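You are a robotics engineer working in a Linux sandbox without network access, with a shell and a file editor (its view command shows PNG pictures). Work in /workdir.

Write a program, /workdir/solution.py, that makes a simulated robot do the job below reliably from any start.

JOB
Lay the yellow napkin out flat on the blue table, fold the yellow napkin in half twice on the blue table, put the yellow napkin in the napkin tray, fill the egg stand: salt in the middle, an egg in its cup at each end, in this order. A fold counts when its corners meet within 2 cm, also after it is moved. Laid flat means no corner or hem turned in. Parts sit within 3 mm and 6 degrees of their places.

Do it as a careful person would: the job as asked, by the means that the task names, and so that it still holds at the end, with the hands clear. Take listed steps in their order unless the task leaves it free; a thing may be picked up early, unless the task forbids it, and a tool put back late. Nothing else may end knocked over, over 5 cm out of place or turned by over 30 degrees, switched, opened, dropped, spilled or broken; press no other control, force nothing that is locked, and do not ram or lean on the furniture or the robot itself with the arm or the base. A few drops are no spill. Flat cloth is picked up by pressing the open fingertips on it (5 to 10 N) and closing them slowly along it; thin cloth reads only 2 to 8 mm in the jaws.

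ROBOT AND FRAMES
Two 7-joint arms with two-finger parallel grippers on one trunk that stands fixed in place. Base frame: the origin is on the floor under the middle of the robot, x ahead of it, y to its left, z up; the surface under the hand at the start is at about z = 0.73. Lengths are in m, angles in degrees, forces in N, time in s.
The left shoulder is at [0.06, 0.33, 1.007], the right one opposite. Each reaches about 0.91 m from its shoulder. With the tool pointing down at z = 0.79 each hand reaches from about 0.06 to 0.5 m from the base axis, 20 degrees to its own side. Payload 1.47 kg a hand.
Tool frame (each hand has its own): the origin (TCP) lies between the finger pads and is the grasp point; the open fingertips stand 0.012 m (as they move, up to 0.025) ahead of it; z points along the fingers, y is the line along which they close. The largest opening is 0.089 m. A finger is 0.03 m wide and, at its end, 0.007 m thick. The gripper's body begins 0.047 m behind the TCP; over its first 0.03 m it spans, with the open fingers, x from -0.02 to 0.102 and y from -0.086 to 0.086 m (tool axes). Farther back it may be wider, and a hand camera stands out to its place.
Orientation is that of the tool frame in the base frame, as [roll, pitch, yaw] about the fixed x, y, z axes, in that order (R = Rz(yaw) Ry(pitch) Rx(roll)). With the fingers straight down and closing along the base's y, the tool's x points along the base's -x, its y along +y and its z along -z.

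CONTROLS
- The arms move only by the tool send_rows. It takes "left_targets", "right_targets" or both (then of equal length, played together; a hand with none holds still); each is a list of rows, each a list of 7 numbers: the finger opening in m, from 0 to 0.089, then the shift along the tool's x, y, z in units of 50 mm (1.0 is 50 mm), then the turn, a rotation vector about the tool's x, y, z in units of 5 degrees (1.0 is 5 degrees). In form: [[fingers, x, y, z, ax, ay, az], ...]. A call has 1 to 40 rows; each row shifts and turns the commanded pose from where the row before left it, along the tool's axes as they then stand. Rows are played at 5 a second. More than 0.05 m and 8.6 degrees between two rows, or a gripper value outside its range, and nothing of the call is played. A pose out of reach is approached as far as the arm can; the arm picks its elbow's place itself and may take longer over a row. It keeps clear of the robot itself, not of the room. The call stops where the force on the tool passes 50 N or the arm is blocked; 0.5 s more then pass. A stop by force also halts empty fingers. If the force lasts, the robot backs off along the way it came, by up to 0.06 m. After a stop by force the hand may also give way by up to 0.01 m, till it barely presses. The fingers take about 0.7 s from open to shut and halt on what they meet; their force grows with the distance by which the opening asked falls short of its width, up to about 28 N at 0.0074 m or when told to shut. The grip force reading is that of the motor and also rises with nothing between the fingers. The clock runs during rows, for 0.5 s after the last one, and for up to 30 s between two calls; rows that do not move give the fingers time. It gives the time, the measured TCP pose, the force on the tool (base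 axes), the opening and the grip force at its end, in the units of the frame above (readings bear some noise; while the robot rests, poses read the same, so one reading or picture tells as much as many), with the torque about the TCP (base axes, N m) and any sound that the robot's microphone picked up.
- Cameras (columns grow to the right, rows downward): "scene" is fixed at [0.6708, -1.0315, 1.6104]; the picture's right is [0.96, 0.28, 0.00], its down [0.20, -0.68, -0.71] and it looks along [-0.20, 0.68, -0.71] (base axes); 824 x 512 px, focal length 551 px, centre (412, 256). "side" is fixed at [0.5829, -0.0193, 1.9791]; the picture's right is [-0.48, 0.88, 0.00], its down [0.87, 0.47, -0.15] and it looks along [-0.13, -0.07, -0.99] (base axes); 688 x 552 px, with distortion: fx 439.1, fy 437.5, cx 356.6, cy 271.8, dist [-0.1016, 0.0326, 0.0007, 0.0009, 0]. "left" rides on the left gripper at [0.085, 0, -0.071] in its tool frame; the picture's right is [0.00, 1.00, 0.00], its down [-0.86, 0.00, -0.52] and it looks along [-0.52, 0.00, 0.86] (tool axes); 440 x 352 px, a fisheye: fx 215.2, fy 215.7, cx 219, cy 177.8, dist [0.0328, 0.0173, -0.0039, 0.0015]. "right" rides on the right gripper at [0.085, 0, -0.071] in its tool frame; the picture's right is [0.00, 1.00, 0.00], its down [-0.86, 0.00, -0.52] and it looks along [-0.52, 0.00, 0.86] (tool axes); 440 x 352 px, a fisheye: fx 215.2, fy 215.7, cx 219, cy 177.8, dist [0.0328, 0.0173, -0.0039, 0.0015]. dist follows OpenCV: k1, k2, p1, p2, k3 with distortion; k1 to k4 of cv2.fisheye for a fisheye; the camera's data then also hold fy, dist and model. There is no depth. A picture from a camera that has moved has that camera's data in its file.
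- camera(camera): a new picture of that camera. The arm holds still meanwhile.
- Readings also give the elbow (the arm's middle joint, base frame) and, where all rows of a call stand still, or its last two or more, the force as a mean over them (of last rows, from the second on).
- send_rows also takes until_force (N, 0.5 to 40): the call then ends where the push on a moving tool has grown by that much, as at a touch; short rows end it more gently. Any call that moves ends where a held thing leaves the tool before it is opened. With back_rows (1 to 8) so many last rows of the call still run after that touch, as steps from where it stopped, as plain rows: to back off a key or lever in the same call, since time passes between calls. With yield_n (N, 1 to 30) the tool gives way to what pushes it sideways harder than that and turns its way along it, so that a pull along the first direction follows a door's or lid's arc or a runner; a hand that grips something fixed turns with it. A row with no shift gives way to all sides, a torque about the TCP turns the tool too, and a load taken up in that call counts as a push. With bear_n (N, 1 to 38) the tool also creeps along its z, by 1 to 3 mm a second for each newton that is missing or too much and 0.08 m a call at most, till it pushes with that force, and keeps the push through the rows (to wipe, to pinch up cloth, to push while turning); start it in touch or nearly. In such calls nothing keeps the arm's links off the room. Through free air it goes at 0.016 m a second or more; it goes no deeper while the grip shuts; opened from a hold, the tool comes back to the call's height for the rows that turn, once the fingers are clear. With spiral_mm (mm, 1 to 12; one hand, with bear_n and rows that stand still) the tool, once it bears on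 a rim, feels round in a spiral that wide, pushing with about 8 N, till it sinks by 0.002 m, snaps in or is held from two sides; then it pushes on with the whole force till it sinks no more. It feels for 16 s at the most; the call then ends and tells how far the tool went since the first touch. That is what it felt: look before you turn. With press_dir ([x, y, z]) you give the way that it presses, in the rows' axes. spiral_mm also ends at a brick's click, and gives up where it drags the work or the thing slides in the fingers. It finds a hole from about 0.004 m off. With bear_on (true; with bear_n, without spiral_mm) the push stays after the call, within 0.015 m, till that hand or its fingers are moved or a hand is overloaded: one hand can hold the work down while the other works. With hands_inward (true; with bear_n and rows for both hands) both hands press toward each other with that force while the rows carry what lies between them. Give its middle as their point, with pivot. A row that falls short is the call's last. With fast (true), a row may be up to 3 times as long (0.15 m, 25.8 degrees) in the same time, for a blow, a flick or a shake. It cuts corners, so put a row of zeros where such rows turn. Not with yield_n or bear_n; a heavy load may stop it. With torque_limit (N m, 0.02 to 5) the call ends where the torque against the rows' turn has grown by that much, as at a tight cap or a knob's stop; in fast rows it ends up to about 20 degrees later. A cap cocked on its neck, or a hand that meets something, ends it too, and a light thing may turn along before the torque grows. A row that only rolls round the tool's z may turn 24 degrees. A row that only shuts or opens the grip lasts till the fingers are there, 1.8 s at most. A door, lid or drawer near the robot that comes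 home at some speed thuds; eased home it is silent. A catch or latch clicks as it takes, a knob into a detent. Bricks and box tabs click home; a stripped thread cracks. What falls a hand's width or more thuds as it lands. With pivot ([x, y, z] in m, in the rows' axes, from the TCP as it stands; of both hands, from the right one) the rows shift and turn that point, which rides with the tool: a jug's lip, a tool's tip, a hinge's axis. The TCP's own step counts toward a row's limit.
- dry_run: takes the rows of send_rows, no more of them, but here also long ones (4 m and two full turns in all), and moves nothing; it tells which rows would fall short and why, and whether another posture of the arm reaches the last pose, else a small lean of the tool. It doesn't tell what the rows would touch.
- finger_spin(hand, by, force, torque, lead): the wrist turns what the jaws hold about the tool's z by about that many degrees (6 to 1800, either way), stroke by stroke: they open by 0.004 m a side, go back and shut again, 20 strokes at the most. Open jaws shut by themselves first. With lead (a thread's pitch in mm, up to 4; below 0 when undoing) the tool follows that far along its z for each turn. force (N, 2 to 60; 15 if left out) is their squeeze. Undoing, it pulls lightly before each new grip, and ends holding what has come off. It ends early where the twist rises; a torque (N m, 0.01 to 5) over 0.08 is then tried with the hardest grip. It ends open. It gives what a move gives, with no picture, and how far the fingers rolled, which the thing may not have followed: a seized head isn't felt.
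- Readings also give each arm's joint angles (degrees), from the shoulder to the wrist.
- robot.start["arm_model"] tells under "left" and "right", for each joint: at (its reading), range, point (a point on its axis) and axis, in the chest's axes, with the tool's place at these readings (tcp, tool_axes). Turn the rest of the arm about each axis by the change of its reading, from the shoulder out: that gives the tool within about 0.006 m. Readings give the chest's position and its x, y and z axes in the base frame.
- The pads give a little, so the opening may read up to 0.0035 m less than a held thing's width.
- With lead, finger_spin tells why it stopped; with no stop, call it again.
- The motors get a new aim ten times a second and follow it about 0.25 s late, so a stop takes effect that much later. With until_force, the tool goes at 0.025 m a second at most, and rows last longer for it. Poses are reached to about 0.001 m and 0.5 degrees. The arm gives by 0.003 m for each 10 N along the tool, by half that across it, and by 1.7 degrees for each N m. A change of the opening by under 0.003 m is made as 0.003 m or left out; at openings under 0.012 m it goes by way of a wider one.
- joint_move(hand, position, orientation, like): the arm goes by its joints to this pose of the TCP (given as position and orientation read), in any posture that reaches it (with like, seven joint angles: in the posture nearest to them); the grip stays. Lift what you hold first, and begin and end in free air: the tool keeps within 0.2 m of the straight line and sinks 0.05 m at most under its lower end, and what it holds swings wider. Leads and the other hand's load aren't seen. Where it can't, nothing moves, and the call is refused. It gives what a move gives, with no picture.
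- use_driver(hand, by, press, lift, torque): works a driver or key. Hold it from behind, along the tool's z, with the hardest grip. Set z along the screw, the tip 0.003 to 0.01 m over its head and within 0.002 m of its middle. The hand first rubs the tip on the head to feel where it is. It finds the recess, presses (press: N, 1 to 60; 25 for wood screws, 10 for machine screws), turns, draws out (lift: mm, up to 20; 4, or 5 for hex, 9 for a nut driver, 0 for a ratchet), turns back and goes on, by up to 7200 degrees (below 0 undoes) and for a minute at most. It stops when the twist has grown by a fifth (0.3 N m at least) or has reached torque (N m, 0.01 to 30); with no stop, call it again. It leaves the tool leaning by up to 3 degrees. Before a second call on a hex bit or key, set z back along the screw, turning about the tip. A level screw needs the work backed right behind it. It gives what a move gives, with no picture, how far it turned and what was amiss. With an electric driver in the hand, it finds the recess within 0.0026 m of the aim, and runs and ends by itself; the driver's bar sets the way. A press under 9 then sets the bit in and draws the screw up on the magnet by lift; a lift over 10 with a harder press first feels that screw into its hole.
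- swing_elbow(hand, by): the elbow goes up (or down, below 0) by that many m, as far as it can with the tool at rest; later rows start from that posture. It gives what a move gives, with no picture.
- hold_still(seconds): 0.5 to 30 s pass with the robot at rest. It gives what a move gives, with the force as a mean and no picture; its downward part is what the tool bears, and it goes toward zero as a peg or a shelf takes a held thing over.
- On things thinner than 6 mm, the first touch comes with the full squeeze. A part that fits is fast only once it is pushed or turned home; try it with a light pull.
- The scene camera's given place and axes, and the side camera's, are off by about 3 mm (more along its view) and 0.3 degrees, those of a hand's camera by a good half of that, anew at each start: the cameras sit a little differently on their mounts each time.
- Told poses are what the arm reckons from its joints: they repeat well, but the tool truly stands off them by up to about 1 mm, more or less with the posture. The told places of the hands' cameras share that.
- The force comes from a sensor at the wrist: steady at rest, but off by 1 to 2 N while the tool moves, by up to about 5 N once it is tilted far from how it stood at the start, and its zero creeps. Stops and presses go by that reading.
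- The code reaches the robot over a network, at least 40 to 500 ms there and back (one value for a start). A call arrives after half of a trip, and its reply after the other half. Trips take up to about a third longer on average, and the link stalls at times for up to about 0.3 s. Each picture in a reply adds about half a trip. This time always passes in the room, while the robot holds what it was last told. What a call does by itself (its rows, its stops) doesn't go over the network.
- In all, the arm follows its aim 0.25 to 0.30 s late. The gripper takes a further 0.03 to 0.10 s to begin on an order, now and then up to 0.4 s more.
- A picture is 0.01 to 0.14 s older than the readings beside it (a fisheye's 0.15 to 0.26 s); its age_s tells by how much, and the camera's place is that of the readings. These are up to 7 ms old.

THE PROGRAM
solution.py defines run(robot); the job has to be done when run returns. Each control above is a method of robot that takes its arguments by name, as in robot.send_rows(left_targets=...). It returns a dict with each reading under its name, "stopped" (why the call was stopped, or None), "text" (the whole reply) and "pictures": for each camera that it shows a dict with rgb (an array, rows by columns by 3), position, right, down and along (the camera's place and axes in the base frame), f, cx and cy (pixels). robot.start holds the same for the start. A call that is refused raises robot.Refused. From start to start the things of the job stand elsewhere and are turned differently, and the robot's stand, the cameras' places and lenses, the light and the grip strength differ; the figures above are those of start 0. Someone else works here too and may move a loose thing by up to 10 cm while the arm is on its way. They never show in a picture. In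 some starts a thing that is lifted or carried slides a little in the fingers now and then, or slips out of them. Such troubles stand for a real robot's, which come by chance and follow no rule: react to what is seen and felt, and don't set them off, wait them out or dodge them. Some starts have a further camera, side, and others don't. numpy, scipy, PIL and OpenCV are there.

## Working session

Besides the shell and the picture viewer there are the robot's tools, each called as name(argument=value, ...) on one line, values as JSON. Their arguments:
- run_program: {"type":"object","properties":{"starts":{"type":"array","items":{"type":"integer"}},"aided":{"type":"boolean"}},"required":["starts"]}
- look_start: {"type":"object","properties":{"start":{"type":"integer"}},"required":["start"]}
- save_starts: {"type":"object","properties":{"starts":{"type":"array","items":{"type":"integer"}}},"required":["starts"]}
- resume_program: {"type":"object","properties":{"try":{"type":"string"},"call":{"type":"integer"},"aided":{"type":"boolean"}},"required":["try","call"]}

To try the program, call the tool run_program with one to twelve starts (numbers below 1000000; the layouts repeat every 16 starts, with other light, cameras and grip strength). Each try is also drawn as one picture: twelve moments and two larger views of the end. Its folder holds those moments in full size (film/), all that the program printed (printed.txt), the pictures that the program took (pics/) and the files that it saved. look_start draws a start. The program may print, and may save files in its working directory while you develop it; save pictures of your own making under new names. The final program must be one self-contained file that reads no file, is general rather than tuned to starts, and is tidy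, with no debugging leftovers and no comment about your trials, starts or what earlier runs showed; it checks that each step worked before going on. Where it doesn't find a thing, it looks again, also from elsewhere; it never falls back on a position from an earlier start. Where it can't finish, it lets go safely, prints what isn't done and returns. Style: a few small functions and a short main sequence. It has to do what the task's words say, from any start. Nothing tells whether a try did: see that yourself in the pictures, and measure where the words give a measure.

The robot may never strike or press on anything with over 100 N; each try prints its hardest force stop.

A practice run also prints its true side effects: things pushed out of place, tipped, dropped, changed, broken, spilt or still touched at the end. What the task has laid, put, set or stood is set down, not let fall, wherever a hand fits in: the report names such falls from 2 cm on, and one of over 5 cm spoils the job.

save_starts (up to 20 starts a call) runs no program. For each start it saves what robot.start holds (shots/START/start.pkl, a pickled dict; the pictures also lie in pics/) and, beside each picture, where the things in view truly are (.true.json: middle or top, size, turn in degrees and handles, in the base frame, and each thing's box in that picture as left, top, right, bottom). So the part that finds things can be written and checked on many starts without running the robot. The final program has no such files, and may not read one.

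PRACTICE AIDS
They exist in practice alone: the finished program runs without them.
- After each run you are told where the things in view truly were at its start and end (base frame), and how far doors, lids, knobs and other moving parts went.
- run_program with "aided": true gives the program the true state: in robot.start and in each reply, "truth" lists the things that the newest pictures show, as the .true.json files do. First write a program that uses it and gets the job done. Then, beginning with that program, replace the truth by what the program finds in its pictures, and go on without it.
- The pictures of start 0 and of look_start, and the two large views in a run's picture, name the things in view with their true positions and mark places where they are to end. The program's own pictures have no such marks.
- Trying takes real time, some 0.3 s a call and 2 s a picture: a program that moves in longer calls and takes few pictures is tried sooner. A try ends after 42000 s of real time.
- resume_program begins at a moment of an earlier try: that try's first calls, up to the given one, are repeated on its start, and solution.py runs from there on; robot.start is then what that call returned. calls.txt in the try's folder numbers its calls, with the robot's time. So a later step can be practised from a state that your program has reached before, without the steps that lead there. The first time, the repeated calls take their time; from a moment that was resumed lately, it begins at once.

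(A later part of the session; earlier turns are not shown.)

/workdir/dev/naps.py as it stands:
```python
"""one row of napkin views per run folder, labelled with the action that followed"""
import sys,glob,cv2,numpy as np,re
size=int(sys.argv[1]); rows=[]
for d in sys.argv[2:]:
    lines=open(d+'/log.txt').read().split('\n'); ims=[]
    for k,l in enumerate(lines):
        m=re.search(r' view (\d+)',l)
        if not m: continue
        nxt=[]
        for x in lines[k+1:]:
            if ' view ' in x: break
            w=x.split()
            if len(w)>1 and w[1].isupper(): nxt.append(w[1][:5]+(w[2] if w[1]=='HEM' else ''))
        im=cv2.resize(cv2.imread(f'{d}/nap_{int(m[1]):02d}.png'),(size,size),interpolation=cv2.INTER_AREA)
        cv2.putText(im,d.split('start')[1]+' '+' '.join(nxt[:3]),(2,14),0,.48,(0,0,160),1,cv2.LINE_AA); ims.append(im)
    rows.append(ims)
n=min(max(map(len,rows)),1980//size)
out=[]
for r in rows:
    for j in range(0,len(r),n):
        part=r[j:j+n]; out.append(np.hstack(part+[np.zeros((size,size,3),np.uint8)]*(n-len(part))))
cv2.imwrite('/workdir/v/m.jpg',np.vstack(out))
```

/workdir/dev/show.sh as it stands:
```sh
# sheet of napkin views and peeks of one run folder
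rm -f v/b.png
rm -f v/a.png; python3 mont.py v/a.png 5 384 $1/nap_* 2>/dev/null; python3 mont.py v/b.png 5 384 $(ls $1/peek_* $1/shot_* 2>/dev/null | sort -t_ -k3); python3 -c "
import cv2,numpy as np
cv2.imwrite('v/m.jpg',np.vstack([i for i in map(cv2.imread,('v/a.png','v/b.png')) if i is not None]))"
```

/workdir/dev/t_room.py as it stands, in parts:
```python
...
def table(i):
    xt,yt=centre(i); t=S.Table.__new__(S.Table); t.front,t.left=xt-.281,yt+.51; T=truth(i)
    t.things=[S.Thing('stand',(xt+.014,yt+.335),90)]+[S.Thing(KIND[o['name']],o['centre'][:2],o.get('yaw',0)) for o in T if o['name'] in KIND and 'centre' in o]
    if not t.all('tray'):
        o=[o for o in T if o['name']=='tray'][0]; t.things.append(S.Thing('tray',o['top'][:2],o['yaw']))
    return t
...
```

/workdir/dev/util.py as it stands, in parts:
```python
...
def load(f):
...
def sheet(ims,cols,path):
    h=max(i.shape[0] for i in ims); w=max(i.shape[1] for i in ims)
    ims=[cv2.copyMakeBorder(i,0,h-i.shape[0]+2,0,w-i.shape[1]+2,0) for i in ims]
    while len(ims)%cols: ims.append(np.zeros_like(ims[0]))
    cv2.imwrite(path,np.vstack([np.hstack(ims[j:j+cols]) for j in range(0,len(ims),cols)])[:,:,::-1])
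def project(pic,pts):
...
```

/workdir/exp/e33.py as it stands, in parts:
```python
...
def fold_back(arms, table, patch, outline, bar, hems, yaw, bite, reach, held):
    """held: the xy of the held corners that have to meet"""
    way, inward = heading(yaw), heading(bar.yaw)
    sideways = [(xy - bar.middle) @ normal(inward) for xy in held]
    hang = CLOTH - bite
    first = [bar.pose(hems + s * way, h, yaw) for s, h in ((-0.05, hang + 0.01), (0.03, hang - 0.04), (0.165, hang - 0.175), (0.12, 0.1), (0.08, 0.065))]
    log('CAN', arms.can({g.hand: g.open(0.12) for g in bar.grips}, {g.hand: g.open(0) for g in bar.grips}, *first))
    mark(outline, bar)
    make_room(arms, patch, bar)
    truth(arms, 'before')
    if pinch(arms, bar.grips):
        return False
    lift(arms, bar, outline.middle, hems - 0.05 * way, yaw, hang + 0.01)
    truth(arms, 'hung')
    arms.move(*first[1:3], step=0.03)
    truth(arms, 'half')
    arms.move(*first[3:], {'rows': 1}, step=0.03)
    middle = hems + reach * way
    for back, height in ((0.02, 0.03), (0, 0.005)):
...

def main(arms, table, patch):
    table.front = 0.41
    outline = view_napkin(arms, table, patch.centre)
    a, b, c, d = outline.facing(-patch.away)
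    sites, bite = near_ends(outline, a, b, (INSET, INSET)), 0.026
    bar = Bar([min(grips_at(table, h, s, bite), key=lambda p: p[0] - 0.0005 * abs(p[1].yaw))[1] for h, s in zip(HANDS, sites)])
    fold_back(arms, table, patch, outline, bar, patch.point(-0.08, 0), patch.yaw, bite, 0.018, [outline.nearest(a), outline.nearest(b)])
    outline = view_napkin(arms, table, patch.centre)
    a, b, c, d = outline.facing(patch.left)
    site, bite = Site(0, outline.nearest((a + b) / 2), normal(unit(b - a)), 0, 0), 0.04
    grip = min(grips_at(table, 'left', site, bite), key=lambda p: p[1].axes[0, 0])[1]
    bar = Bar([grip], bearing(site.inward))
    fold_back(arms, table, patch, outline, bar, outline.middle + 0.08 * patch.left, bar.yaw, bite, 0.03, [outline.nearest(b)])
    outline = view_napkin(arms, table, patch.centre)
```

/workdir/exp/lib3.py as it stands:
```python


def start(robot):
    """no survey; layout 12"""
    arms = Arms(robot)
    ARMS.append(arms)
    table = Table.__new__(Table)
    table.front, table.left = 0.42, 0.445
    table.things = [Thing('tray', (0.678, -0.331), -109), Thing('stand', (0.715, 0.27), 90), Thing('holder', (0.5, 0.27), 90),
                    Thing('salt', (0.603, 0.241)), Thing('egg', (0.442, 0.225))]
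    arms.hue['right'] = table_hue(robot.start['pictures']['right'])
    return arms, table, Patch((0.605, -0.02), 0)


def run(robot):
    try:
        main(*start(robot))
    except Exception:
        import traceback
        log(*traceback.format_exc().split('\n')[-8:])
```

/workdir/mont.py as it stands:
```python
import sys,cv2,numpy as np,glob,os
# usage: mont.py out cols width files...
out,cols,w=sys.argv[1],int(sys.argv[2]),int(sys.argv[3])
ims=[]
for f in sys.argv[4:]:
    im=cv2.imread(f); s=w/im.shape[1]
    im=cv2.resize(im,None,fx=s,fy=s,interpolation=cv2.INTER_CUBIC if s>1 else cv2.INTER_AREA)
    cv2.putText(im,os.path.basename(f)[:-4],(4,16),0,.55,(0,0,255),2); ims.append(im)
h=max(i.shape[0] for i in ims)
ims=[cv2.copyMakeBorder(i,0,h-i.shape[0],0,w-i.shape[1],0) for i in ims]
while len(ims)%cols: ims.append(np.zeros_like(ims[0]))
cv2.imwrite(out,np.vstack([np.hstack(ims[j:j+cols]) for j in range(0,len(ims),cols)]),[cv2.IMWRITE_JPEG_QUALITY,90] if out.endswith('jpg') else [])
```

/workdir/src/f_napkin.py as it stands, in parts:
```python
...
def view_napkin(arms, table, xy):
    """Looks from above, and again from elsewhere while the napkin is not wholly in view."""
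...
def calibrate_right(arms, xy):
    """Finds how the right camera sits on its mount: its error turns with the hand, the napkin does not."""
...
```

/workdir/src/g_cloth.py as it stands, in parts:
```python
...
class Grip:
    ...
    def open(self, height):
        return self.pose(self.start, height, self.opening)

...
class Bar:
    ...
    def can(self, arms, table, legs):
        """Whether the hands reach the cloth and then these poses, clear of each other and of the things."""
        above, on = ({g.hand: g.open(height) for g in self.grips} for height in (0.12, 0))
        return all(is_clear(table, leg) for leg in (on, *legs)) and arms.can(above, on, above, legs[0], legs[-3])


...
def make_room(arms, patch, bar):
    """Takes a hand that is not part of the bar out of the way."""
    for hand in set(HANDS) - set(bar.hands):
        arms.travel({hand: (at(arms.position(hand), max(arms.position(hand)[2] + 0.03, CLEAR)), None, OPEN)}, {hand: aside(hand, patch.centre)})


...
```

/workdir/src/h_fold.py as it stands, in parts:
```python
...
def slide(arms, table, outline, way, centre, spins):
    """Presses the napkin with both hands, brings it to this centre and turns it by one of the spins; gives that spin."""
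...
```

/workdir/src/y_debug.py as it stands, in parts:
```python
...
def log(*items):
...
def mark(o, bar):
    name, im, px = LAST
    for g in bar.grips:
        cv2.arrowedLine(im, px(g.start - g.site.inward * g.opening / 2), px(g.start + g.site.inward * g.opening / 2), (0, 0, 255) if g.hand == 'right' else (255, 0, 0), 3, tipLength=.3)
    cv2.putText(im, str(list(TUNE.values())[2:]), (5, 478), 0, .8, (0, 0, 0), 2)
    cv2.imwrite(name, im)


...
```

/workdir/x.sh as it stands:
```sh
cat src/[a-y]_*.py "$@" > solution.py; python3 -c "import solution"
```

```bash
cd /workdir; cat exp/e31.py | head -30; sed -i 's/^    outline = view_napkin(arms, table, patch.centre)\n    a, b/XX/' exp/e33.py; python3 - <<'EOF'
s=open('exp/e33.py').read()
s=s.replace("def main(arms, table, patch):\n","def main(arms, table, patch):\n    table.front = 0.41\n")
open('exp/e33.py','w').write(s)
EOF
grep quad runs/033_start12/log.txt; tail -1 runs/033_start12/log.txt | cut -c200-700
```

```text
def main(arms, table, patch):
    outline = view_napkin(arms, table, patch.centre)
    calibrate_right(arms, outline.middle)
    retune(1)
    outline = view_napkin(arms, table, patch.centre)
    fold(arms, table, outline, patch.away, (INSET, INSET), np.array([0.5, 0.5]))
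    outline = view_napkin(arms, table, patch.centre)
    spin = slide(arms, table, outline, patch.away, patch.centre, (75, -75, 60, -60, 50, -50))
    outline = view_napkin(arms, table, patch.centre)
    side = int(np.sign(spin))
    way = heading(patch.yaw + spin - 90 * side)
    fold(arms, table, outline, way, (0.028, INSET)[::side], np.array([1.0, 0.0][::side]))
    outline = view_napkin(arms, table, patch.centre)
    stow(arms, table, patch, outline, -way, -way - side * normal(way))
    view_napkin(arms, table, table.one('tray').xy)
 106.5 quad [[0.4103, 0.1347], [0.4288, -0.1968], [0.7515, -0.1791], [0.7479, 0.1461]]
[0] - 0.0005 * abs(p[1].yaw))[1] for h, s in zip(HANDS, sites)])                ~~~^^^^^^^^^^^^^^^^^^^^^^^^^^^^^^^^^^^^^^^^^^^^^^^^^^^^^^^^^^^^^^^^^^^^^^^^^^ ValueError: min() iterable argument is empty 
```

```bash
cd /workdir; python3 - <<'EOF'
s=open('exp/e33.py').read()
s=s.replace("    table.front = 0.41\n","    table.front = 0.405\n    calibrate_right(arms, view_napkin(arms, table, patch.centre).middle)\n")
open('exp/e33.py','w').write(s)
EOF
sh x.sh exp/lib3.py exp/e33.py
```

```text
(no output)
```

resume_program(try="014_start12", call=61, aided=true)

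```text
start 12: the program ran to its end; ended at 183 s after 73 calls; force stops 1, the hardest at 50 N; side effects: none; picture: runs/034_start12/film.png
truly, at the start (base frame, m): yellow napkin middle [0.696, -0.058, 0.748], its own corners [[0.765, -0.05, 0.731], [0.751, -0.138, 0.738], [0.677, -0.128, 0.738], [0.694, 0.047, 0.731]], 20% lying open; blue table top [0.701, -0.065, 0.73], turned -90.0 degrees; tray top [0.678, -0.331, 0.736], turned -109.0 degrees; egg cup middle [0.597, 0.397, 0.753], turned 177.0 degrees; boiled egg middle [0.516, 0.381, 0.758], turned -133.0 degrees; egg cup middle [0.755, 0.12, 0.753], turned 128.0 degrees; boiled egg middle [0.442, 0.225, 0.758], turned -25.0 degrees; salt shaker middle [0.603, 0.241, 0.76], turned 26.0 degrees; pulp egg holder middle [0.5, 0.27, 0.74], turned -90.0 degrees; napkin tray middle [0.678, -0.331, 0.744], turned -109.0 degrees
truly, at the end (base frame, m): yellow napkin middle [0.66, 0.015, 0.744], its own corners [[0.653, -0.006, 0.731], [0.677, 0.049, 0.731], [0.496, 0.084, 0.744], [0.66, -0.032, 0.744]], 26% lying open; blue table top [0.701, -0.065, 0.73], turned -90.0 degrees; tray top [0.678, -0.331, 0.736], turned -109.0 degrees; egg cup middle [0.597, 0.397, 0.753], turned 177.0 degrees; boiled egg middle [0.516, 0.381, 0.758], turned -133.0 degrees; egg cup middle [0.616, 0.319, 0.753], turned 98.0 degrees; boiled egg middle [0.442, 0.225, 0.758], turned -25.0 degrees; salt shaker middle [0.603, 0.241, 0.76], turned 26.0 degrees; pulp egg holder middle [0.5, 0.27, 0.74], turned -90.0 degrees
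```

```bash
cd /workdir; grep -vE "joints|quad" runs/034_start12/log.txt | cut -c1-250; sh dev/show.sh runs/034_start12
```

```text
 106.9 UNWOUND left [118.0, 52.0, -135.0, 127.0, 34.0, 94.0, 63.0] [7.0, -30.0, 1.0, 130.0, 1.0, 81.0, 98.0]
 106.9 view 1 1.000 [0.332, 0.322, 0.326, 0.338] [8.0, 2.0, 4.0, 4.0] own=[[0.75, 0.144, 0.742], [0.752, -0.188, 0.738], [0.428, -0.199, 0.736], [0.422, 0.13, 0.731]] top=0.753 open=0.94
 111.7 lens right [4.8601, -2.7877, 0.0]
 114.9 view 2 1.000 [0.332, 0.323, 0.325, 0.338] [7.0, 1.0, 4.0, 3.0] own=[[0.75, 0.144, 0.742], [0.752, -0.188, 0.738], [0.428, -0.199, 0.736], [0.422, 0.13, 0.731]] top=0.753 open=0.94
 114.9 CAN True
 114.9 TRUTH before apart 470 own=[[0.75, 0.144, 0.742], [0.752, -0.188, 0.738], [0.428, -0.199, 0.736], [0.422, 0.13, 0.731]] top=0.753 open=0.94
 123.3 STOP stopped in row 7 (left hand): the force on the tool passed its limit at 50 N (the readings are from after the stop)
 124.6 pinch True [('l', [0.446, 0.116], 273, [0.0, 0.0]), ('r', [0.455, -0.185], -267, [0.0, 0.0])] [0.0017, 0.0017] [0.0336, 0.0336]
 128.1 TRUTH hung apart 457 own=[[0.741, 0.149, 0.742], [0.751, -0.184, 0.739], [0.438, -0.193, 0.746], [0.426, 0.124, 0.731]] top=0.752 open=0.93
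 131.9 TRUTH half apart 457 own=[[0.741, 0.149, 0.742], [0.751, -0.184, 0.739], [0.438, -0.193, 0.746], [0.426, 0.124, 0.731]] top=0.752 open=0.93
 134.5 TRUTH look apart 457 own=[[0.741, 0.149, 0.742], [0.751, -0.184, 0.739], [0.438, -0.193, 0.746], [0.426, 0.124, 0.731]] top=0.752 open=0.93
 134.5 aim [0.5991, -0.0153] 46.538 [1, 3]
 138.1 TRUTH look apart 457 own=[[0.741, 0.149, 0.742], [0.751, -0.184, 0.739], [0.438, -0.193, 0.746], [0.426, 0.124, 0.731]] top=0.752 open=0.93
 138.1 aim [0.5991, -0.0153] 46.538 [1, 3]
 140.2 TRUTH laid apart 457 own=[[0.741, 0.149, 0.742], [0.751, -0.184, 0.739], [0.438, -0.193, 0.746], [0.426, 0.124, 0.731]] top=0.752 open=0.93
 144.4 TRUTH released apart 457 own=[[0.741, 0.149, 0.742], [0.751, -0.184, 0.739], [0.438, -0.193, 0.746], [0.424, 0.124, 0.731]] top=0.752 open=0.93
 146.5 view 10 0.989 [0.335, 0.32, 0.329, 0.332] [10.0, 7.0, 4.0, 3.0] own=[[0.741, 0.149, 0.742], [0.751, -0.184, 0.739], [0.438, -0.193, 0.746], [0.424, 0.124, 0.731]] top=0.752 open=0.93
 146.5 CANNOT left hand would fall short: row 21, 22, 23, 24, 25, 26 (row 21: the arm would meet the other arm; short by 0.024 m and 0.0 degrees; no clear posture reaches the last pose from here; it does with the t
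 146.5 CAN False
 149.8 TRUTH before apart 457 own=[[0.741, 0.149, 0.742], [0.751, -0.184, 0.739], [0.438, -0.193, 0.746], [0.424, 0.124, 0.731]] top=0.752 open=0.93
 161.0 pinch True [('l', [0.579, 0.097], 2, [0.0, 0.0])] [0.0092] [0.0088]
 164.1 TRUTH hung apart 251 own=[[0.557, 0.16, 0.924], [0.665, 0.041, 0.731], [0.497, 0.142, 0.731], [0.585, 0.116, 0.916]] top=1.049 open=0.17
 167.3 TRUTH half apart 213 own=[[0.578, -0.06, 0.735], [0.663, 0.037, 0.731], [0.501, 0.119, 0.751], [0.583, -0.077, 0.738]] top=0.866 open=0.32
 169.2 TRUTH look apart 214 own=[[0.58, -0.06, 0.731], [0.663, 0.036, 0.731], [0.5, 0.119, 0.75], [0.582, -0.078, 0.731]] top=0.816 open=0.31
 169.2 aim [0.7407, 0.0544] -87.519 [1, 2]
 172.7 TRUTH look apart 198 own=[[0.651, -0.006, 0.731], [0.676, 0.048, 0.731], [0.495, 0.086, 0.746], [0.656, -0.03, 0.744]] top=0.785 open=0.26
 172.7 aim [0.7447, 0.0439] -87.519 [1, 2]
 174.4 TRUTH laid apart 199 own=[[0.654, -0.006, 0.731], [0.677, 0.049, 0.73], [0.497, 0.084, 0.744], [0.661, -0.029, 0.745]] top=0.781 open=0.25
 178.2 TRUTH released apart 201 own=[[0.653, -0.006, 0.731], [0.677, 0.049, 0.731], [0.496, 0.084, 0.744], [0.66, -0.032, 0.744]] top=0.782 open=0.26
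 182.1 view 16 0.267 [0.228, 0.151, 0.269, 0.119] [2.0, 40.0, 9.0, 3.0] own=[[0.653, -0.006, 0.731], [0.677, 0.049, 0.731], [0.496, 0.084, 0.744], [0.66, -0.032, 0.744]] top=0.782 open=0.26
```

```bash
cd /workdir; python3 - <<'EOF'
s=open('exp/e33.py').read()
s=s.replace("    table.front = 0.405\n    calibrate_right(arms, view_napkin(arms, table, patch.centre).middle)\n",
"    slide(arms, table, view_napkin(arms, table, patch.centre), patch.away, patch.centre + (0.005, 0.01), [0])\n    arms.lens_offset['right'] += (0.0045, -0.0028, 0)\n")
s=s.replace("""    log('CAN', arms.can({g.hand: g.open(0.12) for g in bar.grips}, {g.hand: g.open(0) for g in bar.grips}, *first))
    mark(outline, bar)
    make_room(arms, patch, bar)
""","""    mark(outline, bar)
    make_room(arms, patch, bar)
    log('CAN', arms.can({g.hand: g.open(0.12) for g in bar.grips}, {g.hand: g.open(0) for g in bar.grips}, *first))
""")
open('exp/e33.py','w').write(s)
EOF
sh x.sh exp/lib3.py exp/e33.py
```

```text
(no output)
```

resume_program(try="014_start12", call=61, aided=true)

```text
start 12: the program ran to its end; ended at 187 s after 76 calls; force stops 0; side effects: none; picture: runs/035_start12/film.png
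truly, at the start (base frame, m): yellow napkin middle [0.696, -0.058, 0.748], its own corners [[0.765, -0.05, 0.731], [0.751, -0.138, 0.738], [0.677, -0.128, 0.738], [0.694, 0.047, 0.731]], 20% lying open; blue table top [0.701, -0.065, 0.73], turned -90.0 degrees; tray top [0.678, -0.331, 0.736], turned -109.0 degrees; egg cup middle [0.597, 0.397, 0.753], turned 177.0 degrees; boiled egg middle [0.516, 0.381, 0.758], turned -133.0 degrees; egg cup middle [0.755, 0.12, 0.753], turned 128.0 degrees; boiled egg middle [0.442, 0.225, 0.758], turned -25.0 degrees; salt shaker middle [0.603, 0.241, 0.76], turned 26.0 degrees; pulp egg holder middle [0.5, 0.27, 0.74], turned -90.0 degrees; napkin tray middle [0.678, -0.331, 0.744], turned -109.0 degrees
truly, at the end (base frame, m): yellow napkin middle [0.594, 0.034, 0.737], its own corners [[0.573, 0.058, 0.733], [0.533, 0.129, 0.751], [0.498, 0.089, 0.734], [0.553, 0.089, 0.737]], 27% lying open; blue table top [0.701, -0.065, 0.73], turned -90.0 degrees; tray top [0.678, -0.331, 0.736], turned -109.0 degrees; egg cup middle [0.597, 0.397, 0.753], turned 177.0 degrees; boiled egg middle [0.516, 0.381, 0.758], turned -133.0 degrees; egg cup middle [0.616, 0.319, 0.753], turned 98.0 degrees; boiled egg middle [0.442, 0.225, 0.758], turned -25.0 degrees; salt shaker middle [0.603, 0.241, 0.76], turned 26.0 degrees; pulp egg holder middle [0.5, 0.27, 0.74], turned -90.0 degrees; napkin tray middle [0.678, -0.331, 0.744], turned -109.0 degrees
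```

```bash
cd /workdir; grep -vE "joints|quad" runs/035_start12/log.txt | cut -c1-250; sh dev/show.sh runs/035_start12
```

```text
 106.9 UNWOUND left [118.0, 52.0, -135.0, 127.0, 34.0, 94.0, 63.0] [7.0, -30.0, 1.0, 130.0, 0.0, 81.0, 98.0]
 106.9 view 1 1.000 [0.332, 0.322, 0.326, 0.338] [8.0, 2.0, 4.0, 4.0] own=[[0.75, 0.144, 0.742], [0.752, -0.188, 0.738], [0.428, -0.199, 0.736], [0.422, 0.13, 0.731]] top=0.753 open=0.94
 106.9 SLIDE 0 [0.0298, 0.0139]
 117.3 TRUTH slid apart 470 own=[[0.778, 0.157, 0.742], [0.779, -0.175, 0.738], [0.455, -0.185, 0.736], [0.451, 0.144, 0.731]] top=0.745 open=0.95
 119.6 view 2 1.004 [0.332, 0.327, 0.331, 0.332] [7.0, 0.0, 0.0, 3.0] own=[[0.778, 0.157, 0.742], [0.779, -0.175, 0.738], [0.455, -0.185, 0.736], [0.451, 0.144, 0.731]] top=0.745 open=0.95
 119.6 CAN True
 119.6 TRUTH before apart 470 own=[[0.778, 0.157, 0.742], [0.779, -0.175, 0.738], [0.455, -0.185, 0.736], [0.451, 0.144, 0.731]] top=0.745 open=0.95
 130.6 pinch True [('l', [0.475, 0.13], 272, [0.0, 0.0]), ('r', [0.482, -0.171], -268, [0.0, 0.0])] [0.0036, 0.0017] [0.0017, 0.0017]
 133.9 TRUTH hung apart 449 own=[[0.467, 0.137, 0.731], [0.446, -0.189, 0.745], [0.475, -0.175, 1.054], [0.474, 0.14, 1.045]] top=1.056 open=0.16
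 137.1 TRUTH half apart 398 own=[[0.507, 0.142, 0.731], [0.506, -0.189, 0.732], [0.69, -0.177, 0.869], [0.691, 0.138, 0.862]] top=0.873 open=0.61
 139.0 TRUTH look apart 350 own=[[0.507, 0.142, 0.731], [0.506, -0.189, 0.732], [0.605, -0.176, 0.806], [0.606, 0.14, 0.798]] top=0.809 open=0.55
 139.0 aim [0.5245, -0.0208] -0.173 [1, 0]
 141.5 TRUTH look apart 332 own=[[0.507, 0.142, 0.731], [0.506, -0.189, 0.732], [0.544, -0.177, 0.77], [0.545, 0.139, 0.762]] top=0.773 open=0.49
 141.5 aim [0.5245, -0.0208] -0.173 [1, 0]
 143.6 TRUTH laid apart 331 own=[[0.507, 0.142, 0.731], [0.507, -0.189, 0.731], [0.524, -0.176, 0.746], [0.525, 0.139, 0.737]] top=0.756 open=0.47
 148.6 TRUTH released apart 330 own=[[0.507, 0.141, 0.731], [0.511, -0.189, 0.731], [0.516, -0.177, 0.748], [0.507, 0.138, 0.732]] top=0.752 open=0.47
 150.7 view 10 0.496 [0.338, 0.167, 0.336, 0.155] [1.0, 4.0, 11.0, 2.0] own=[[0.507, 0.141, 0.731], [0.511, -0.189, 0.731], [0.516, -0.177, 0.748], [0.507, 0.138, 0.732]] top=0.752 open=0.47
 154.7 CAN True
 154.7 TRUTH before apart 330 own=[[0.507, 0.141, 0.731], [0.511, -0.189, 0.731], [0.516, -0.177, 0.748], [0.507, 0.138, 0.732]] top=0.752 open=0.47
 166.1 pinch True [('l', [0.567, 0.109], 5, [0.0, 0.0])] [0.0023] [0.0023]
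 169.2 TRUTH hung apart 314 own=[[0.545, 0.14, 1.026], [0.545, 0.098, 0.731], [0.506, 0.081, 0.742], [0.521, 0.123, 1.043]] top=1.066 open=0.07
 172.4 TRUTH half apart 226 own=[[0.547, -0.063, 0.836], [0.547, 0.098, 0.733], [0.503, 0.091, 0.733], [0.541, -0.091, 0.856]] top=0.882 open=0.31
 174.3 TRUTH look apart 128 own=[[0.534, 0.008, 0.758], [0.548, 0.097, 0.733], [0.503, 0.091, 0.734], [0.533, -0.006, 0.808]] top=0.832 open=0.28
 174.3 aim [0.6053, 0.0704] -85.321 [1, 2]
 176.8 TRUTH look apart 82 own=[[0.572, 0.047, 0.737], [0.548, 0.097, 0.733], [0.503, 0.091, 0.734], [0.562, 0.064, 0.772]] top=0.796 open=0.25
 176.8 aim [0.6053, 0.0704] -85.321 [1, 2]
 178.7 TRUTH laid apart 81 own=[[0.574, 0.054, 0.732], [0.546, 0.099, 0.732], [0.501, 0.09, 0.733], [0.557, 0.078, 0.748]] top=0.773 open=0.25
 182.5 TRUTH released apart 83 own=[[0.573, 0.058, 0.733], [0.533, 0.129, 0.751], [0.498, 0.089, 0.734], [0.553, 0.089, 0.737]] top=0.759 open=0.27
 186.4 view 16 0.285 [0.182, 0.183, 0.182, 0.166] [19.0, 11.0, 6.0, 12.0] own=[[0.573, 0.058, 0.733], [0.533, 0.129, 0.751], [0.498, 0.089, 0.734], [0.553, 0.089, 0.737]] top=0.759 open=0.27
```

View /workdir/v/m.jpg

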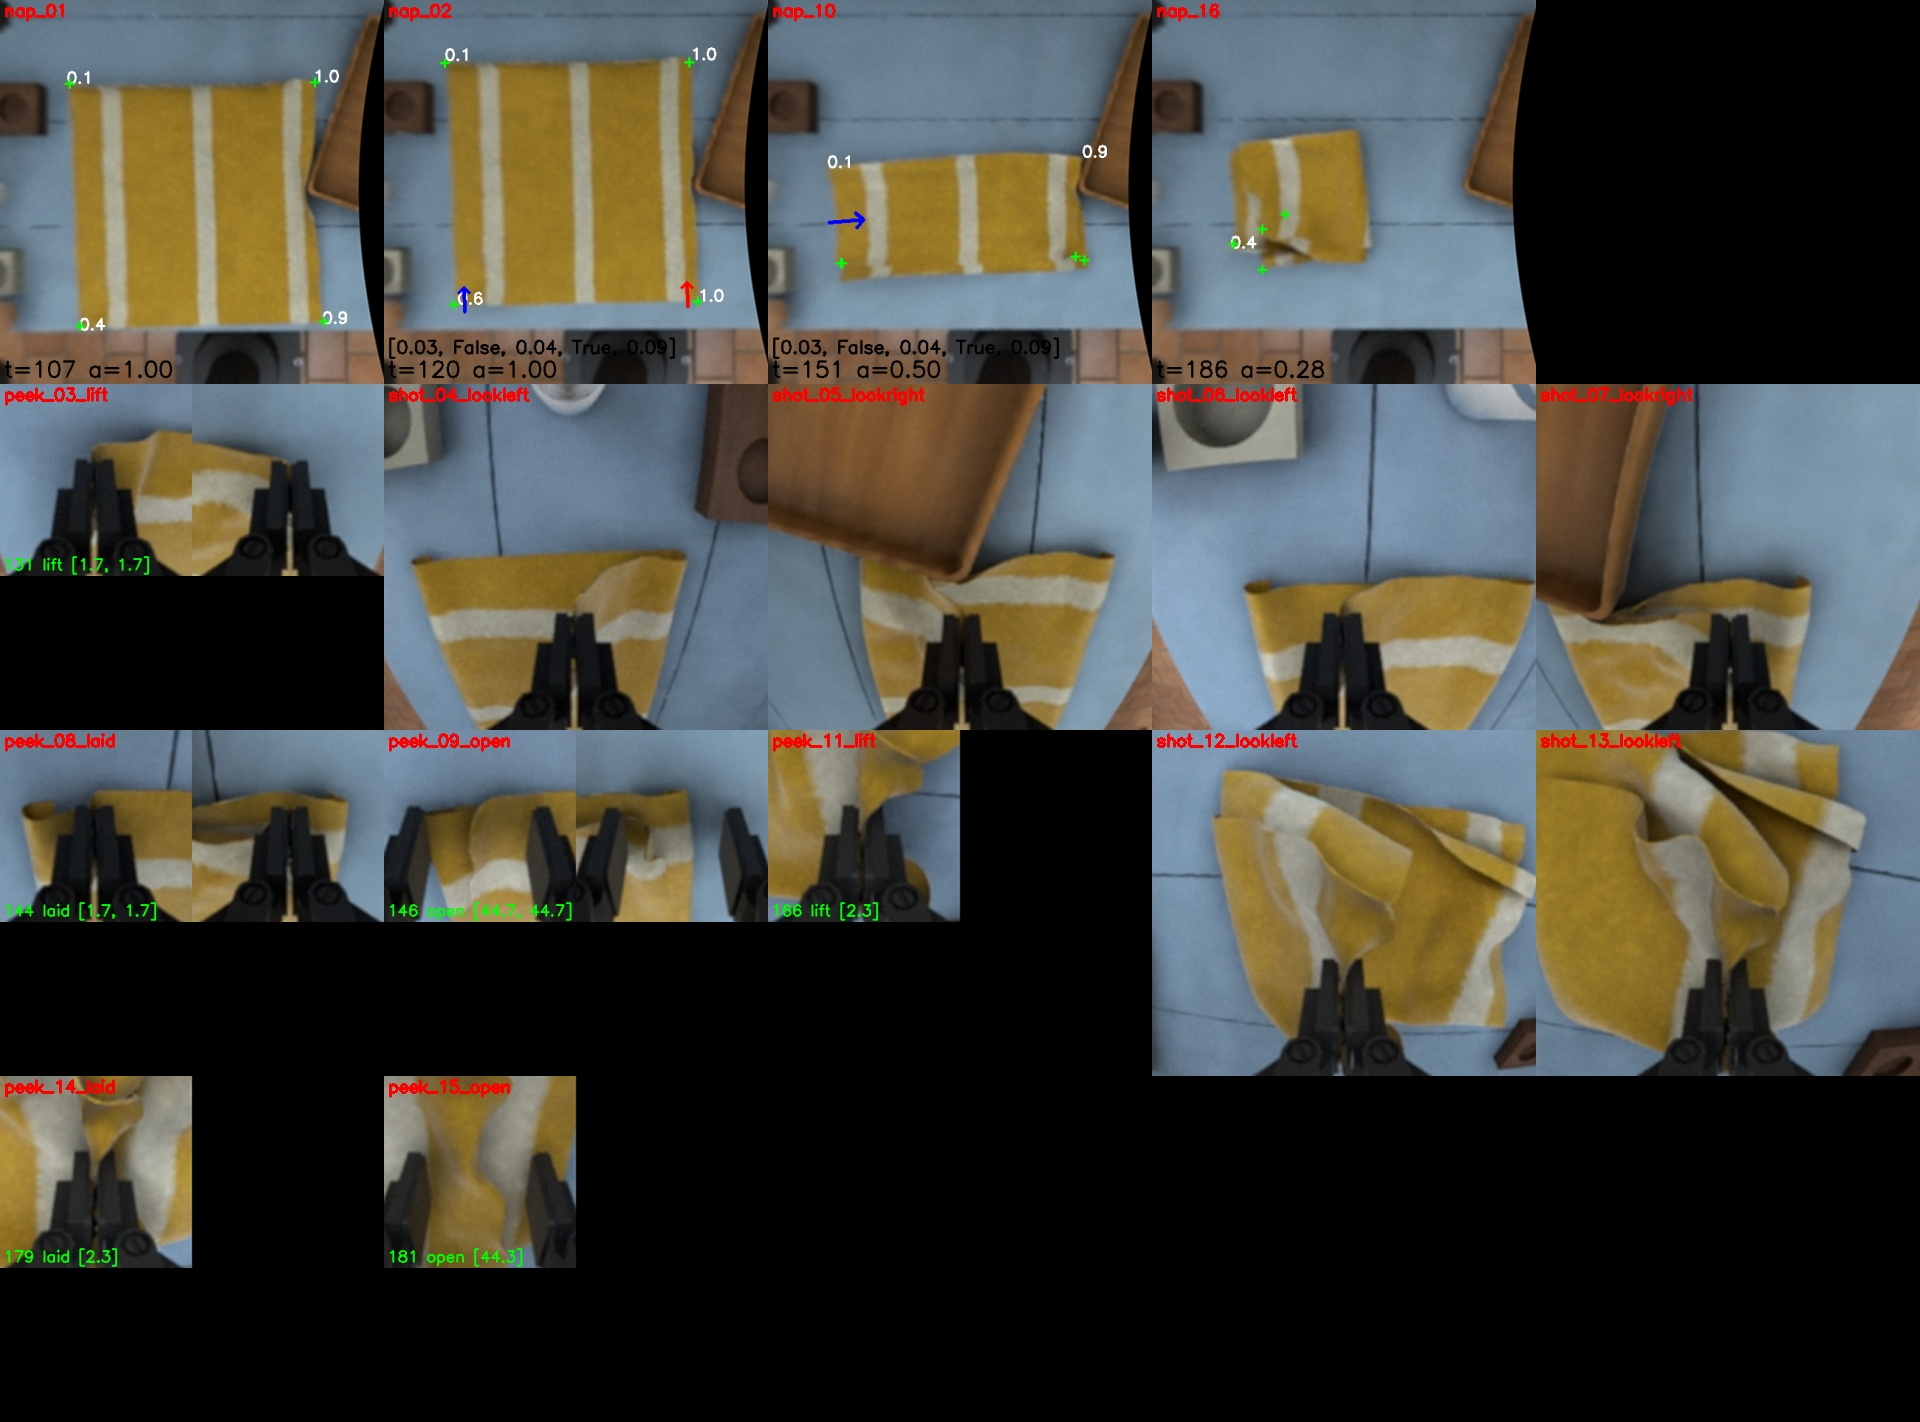

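```bash
cd /workdir; ls runs/035_start12/pics/*scene.png | tr '\n' ' '; python3 - <<'EOF'
import glob,cv2,numpy as np,sys
sys.path.insert(0,'dev'); import util
fs=sorted(glob.glob('runs/035_start12/pics/*scene.png'))[3:]
ims=[]
for f in fs:
    p=util.load(f); u,v=util.project(p,[.6,-.0,.83]).astype(int)
    im=cv2.resize(p['rgb'][max(v-110,0):v+110,u-130:u+130],None,fx=1.5,fy=1.5,interpolation=cv2.INTER_CUBIC); cv2.putText(im,f[-13:-10],(3,20),0,.7,(255,0,0),2); ims.append(im)
util.sheet(ims,5,'v/s.jpg')
EOF
```

```text
runs/035_start12/pics/082_scene.png runs/035_start12/pics/090_scene.png runs/035_start12/pics/093_scene.png runs/035_start12/pics/095_scene.png runs/035_start12/pics/105_scene.png runs/035_start12/pics/107_scene.png runs/035_start12/pics/111_scene.png runs/035_start12/pics/115_scene.png runs/035_start12/pics/119_scene.png runs/035_start12/pics/124_scene.png runs/035_start12/pics/127_scene.png runs/035_start12/pics/130_scene.png runs/035_start12/pics/139_scene.png runs/035_start12/pics/141_scene.png runs/035_start12/pics/144_scene.png runs/035_start12/pics/147_scene.png runs/035_start12/pics/150_scene.png runs/035_start12/pics/154_scene.png runs/035_start12/pics/157_scene.png 
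```

View /workdir/v/s.jpg

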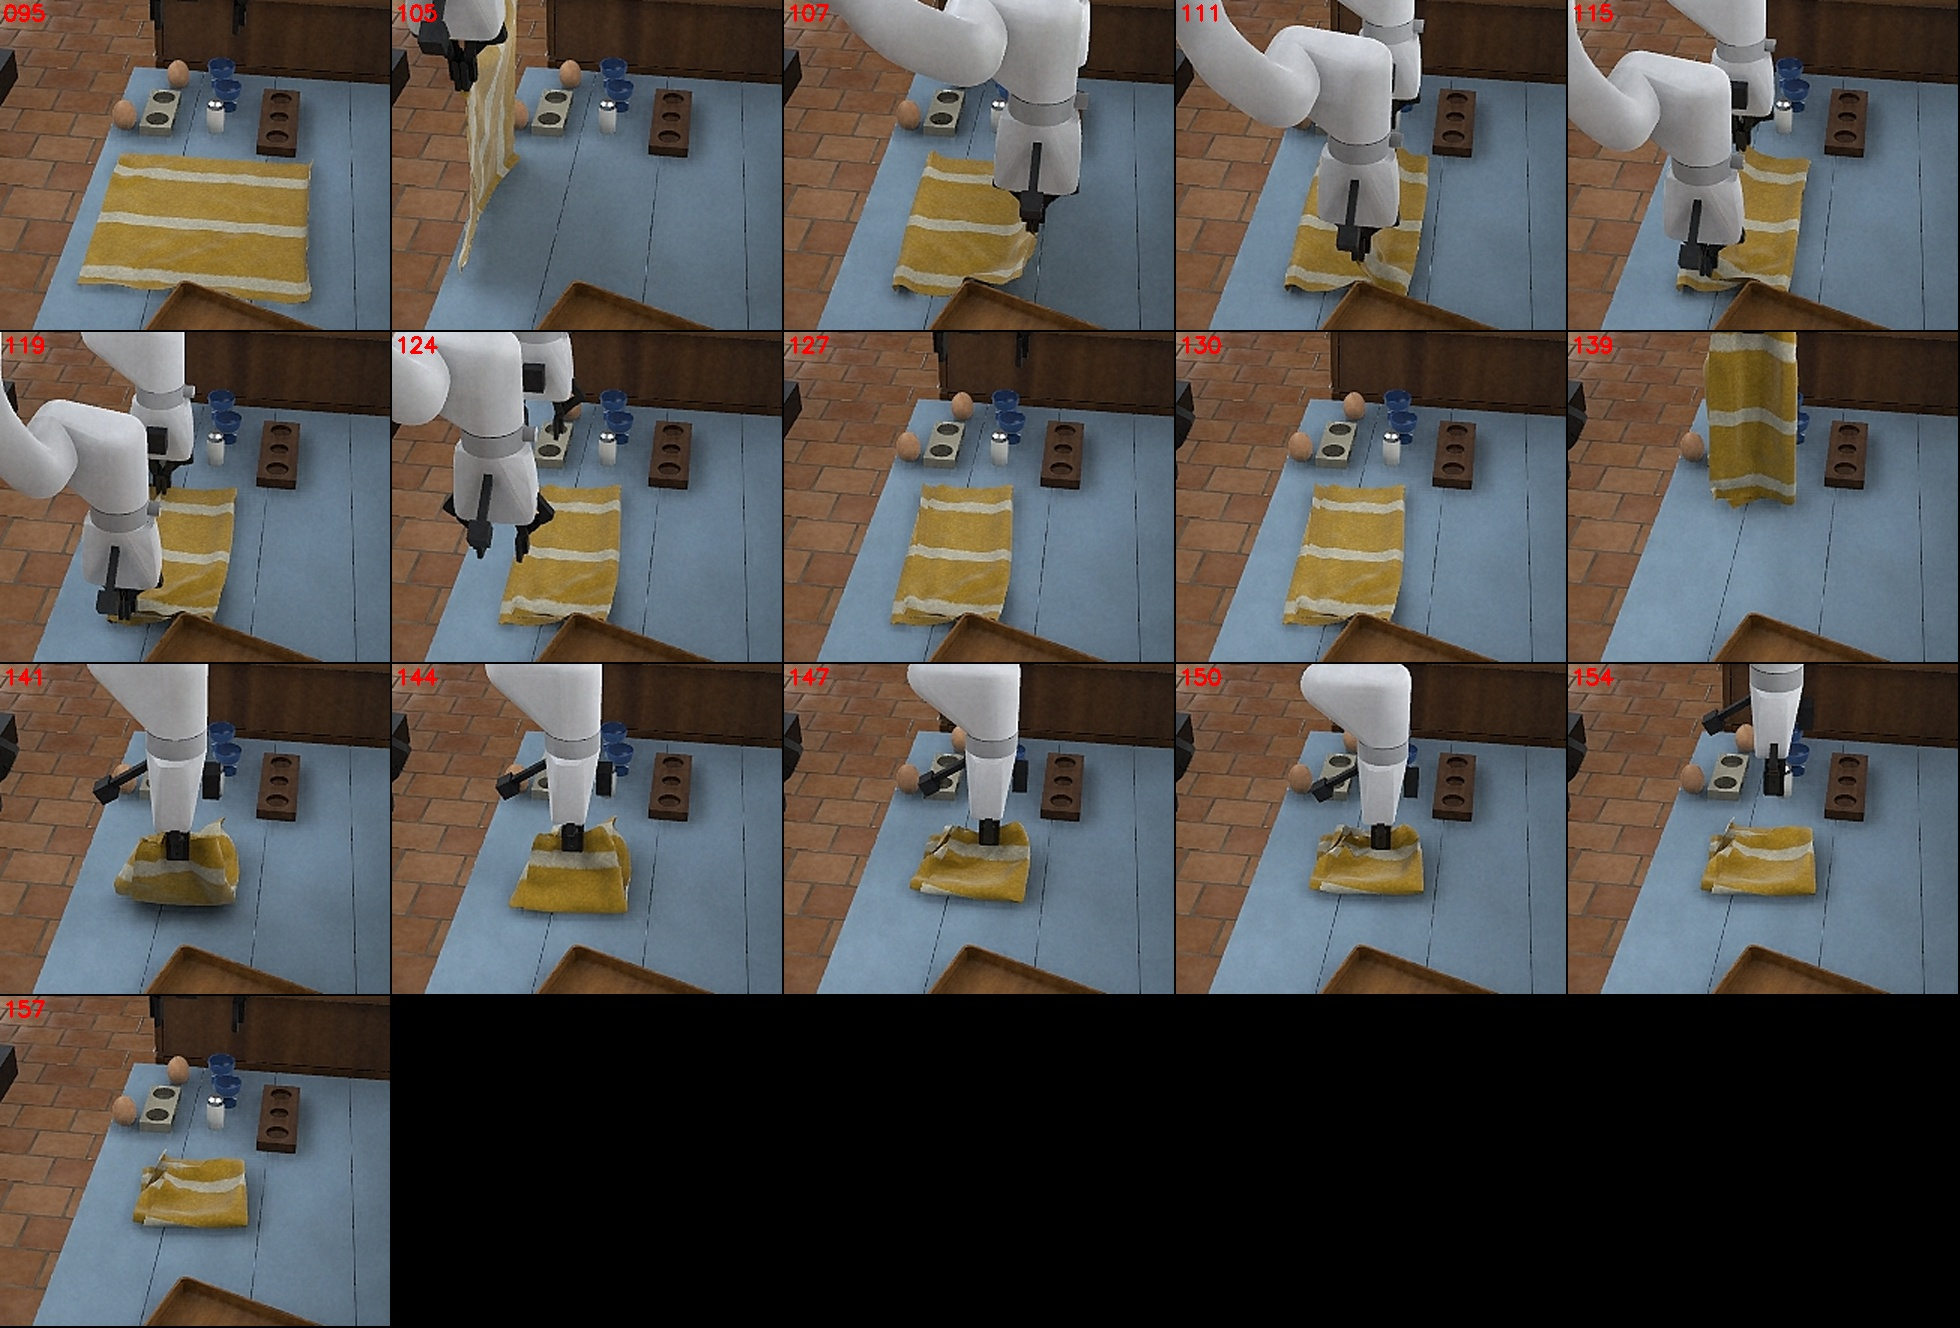

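```bash
cd /workdir
python3 dev/naps.py 196 runs/031_start33 runs/031_start34 runs/031_start36 runs/031_start37 runs/031_start38 runs/031_start39 runs/031_start41 runs/031_start46 runs/031_start47; python3 -c "
import cv2; print(cv2.imread('v/m.jpg').shape)"
```

```text
(3332, 1960, 3)
```

View /workdir/v/m.jpg

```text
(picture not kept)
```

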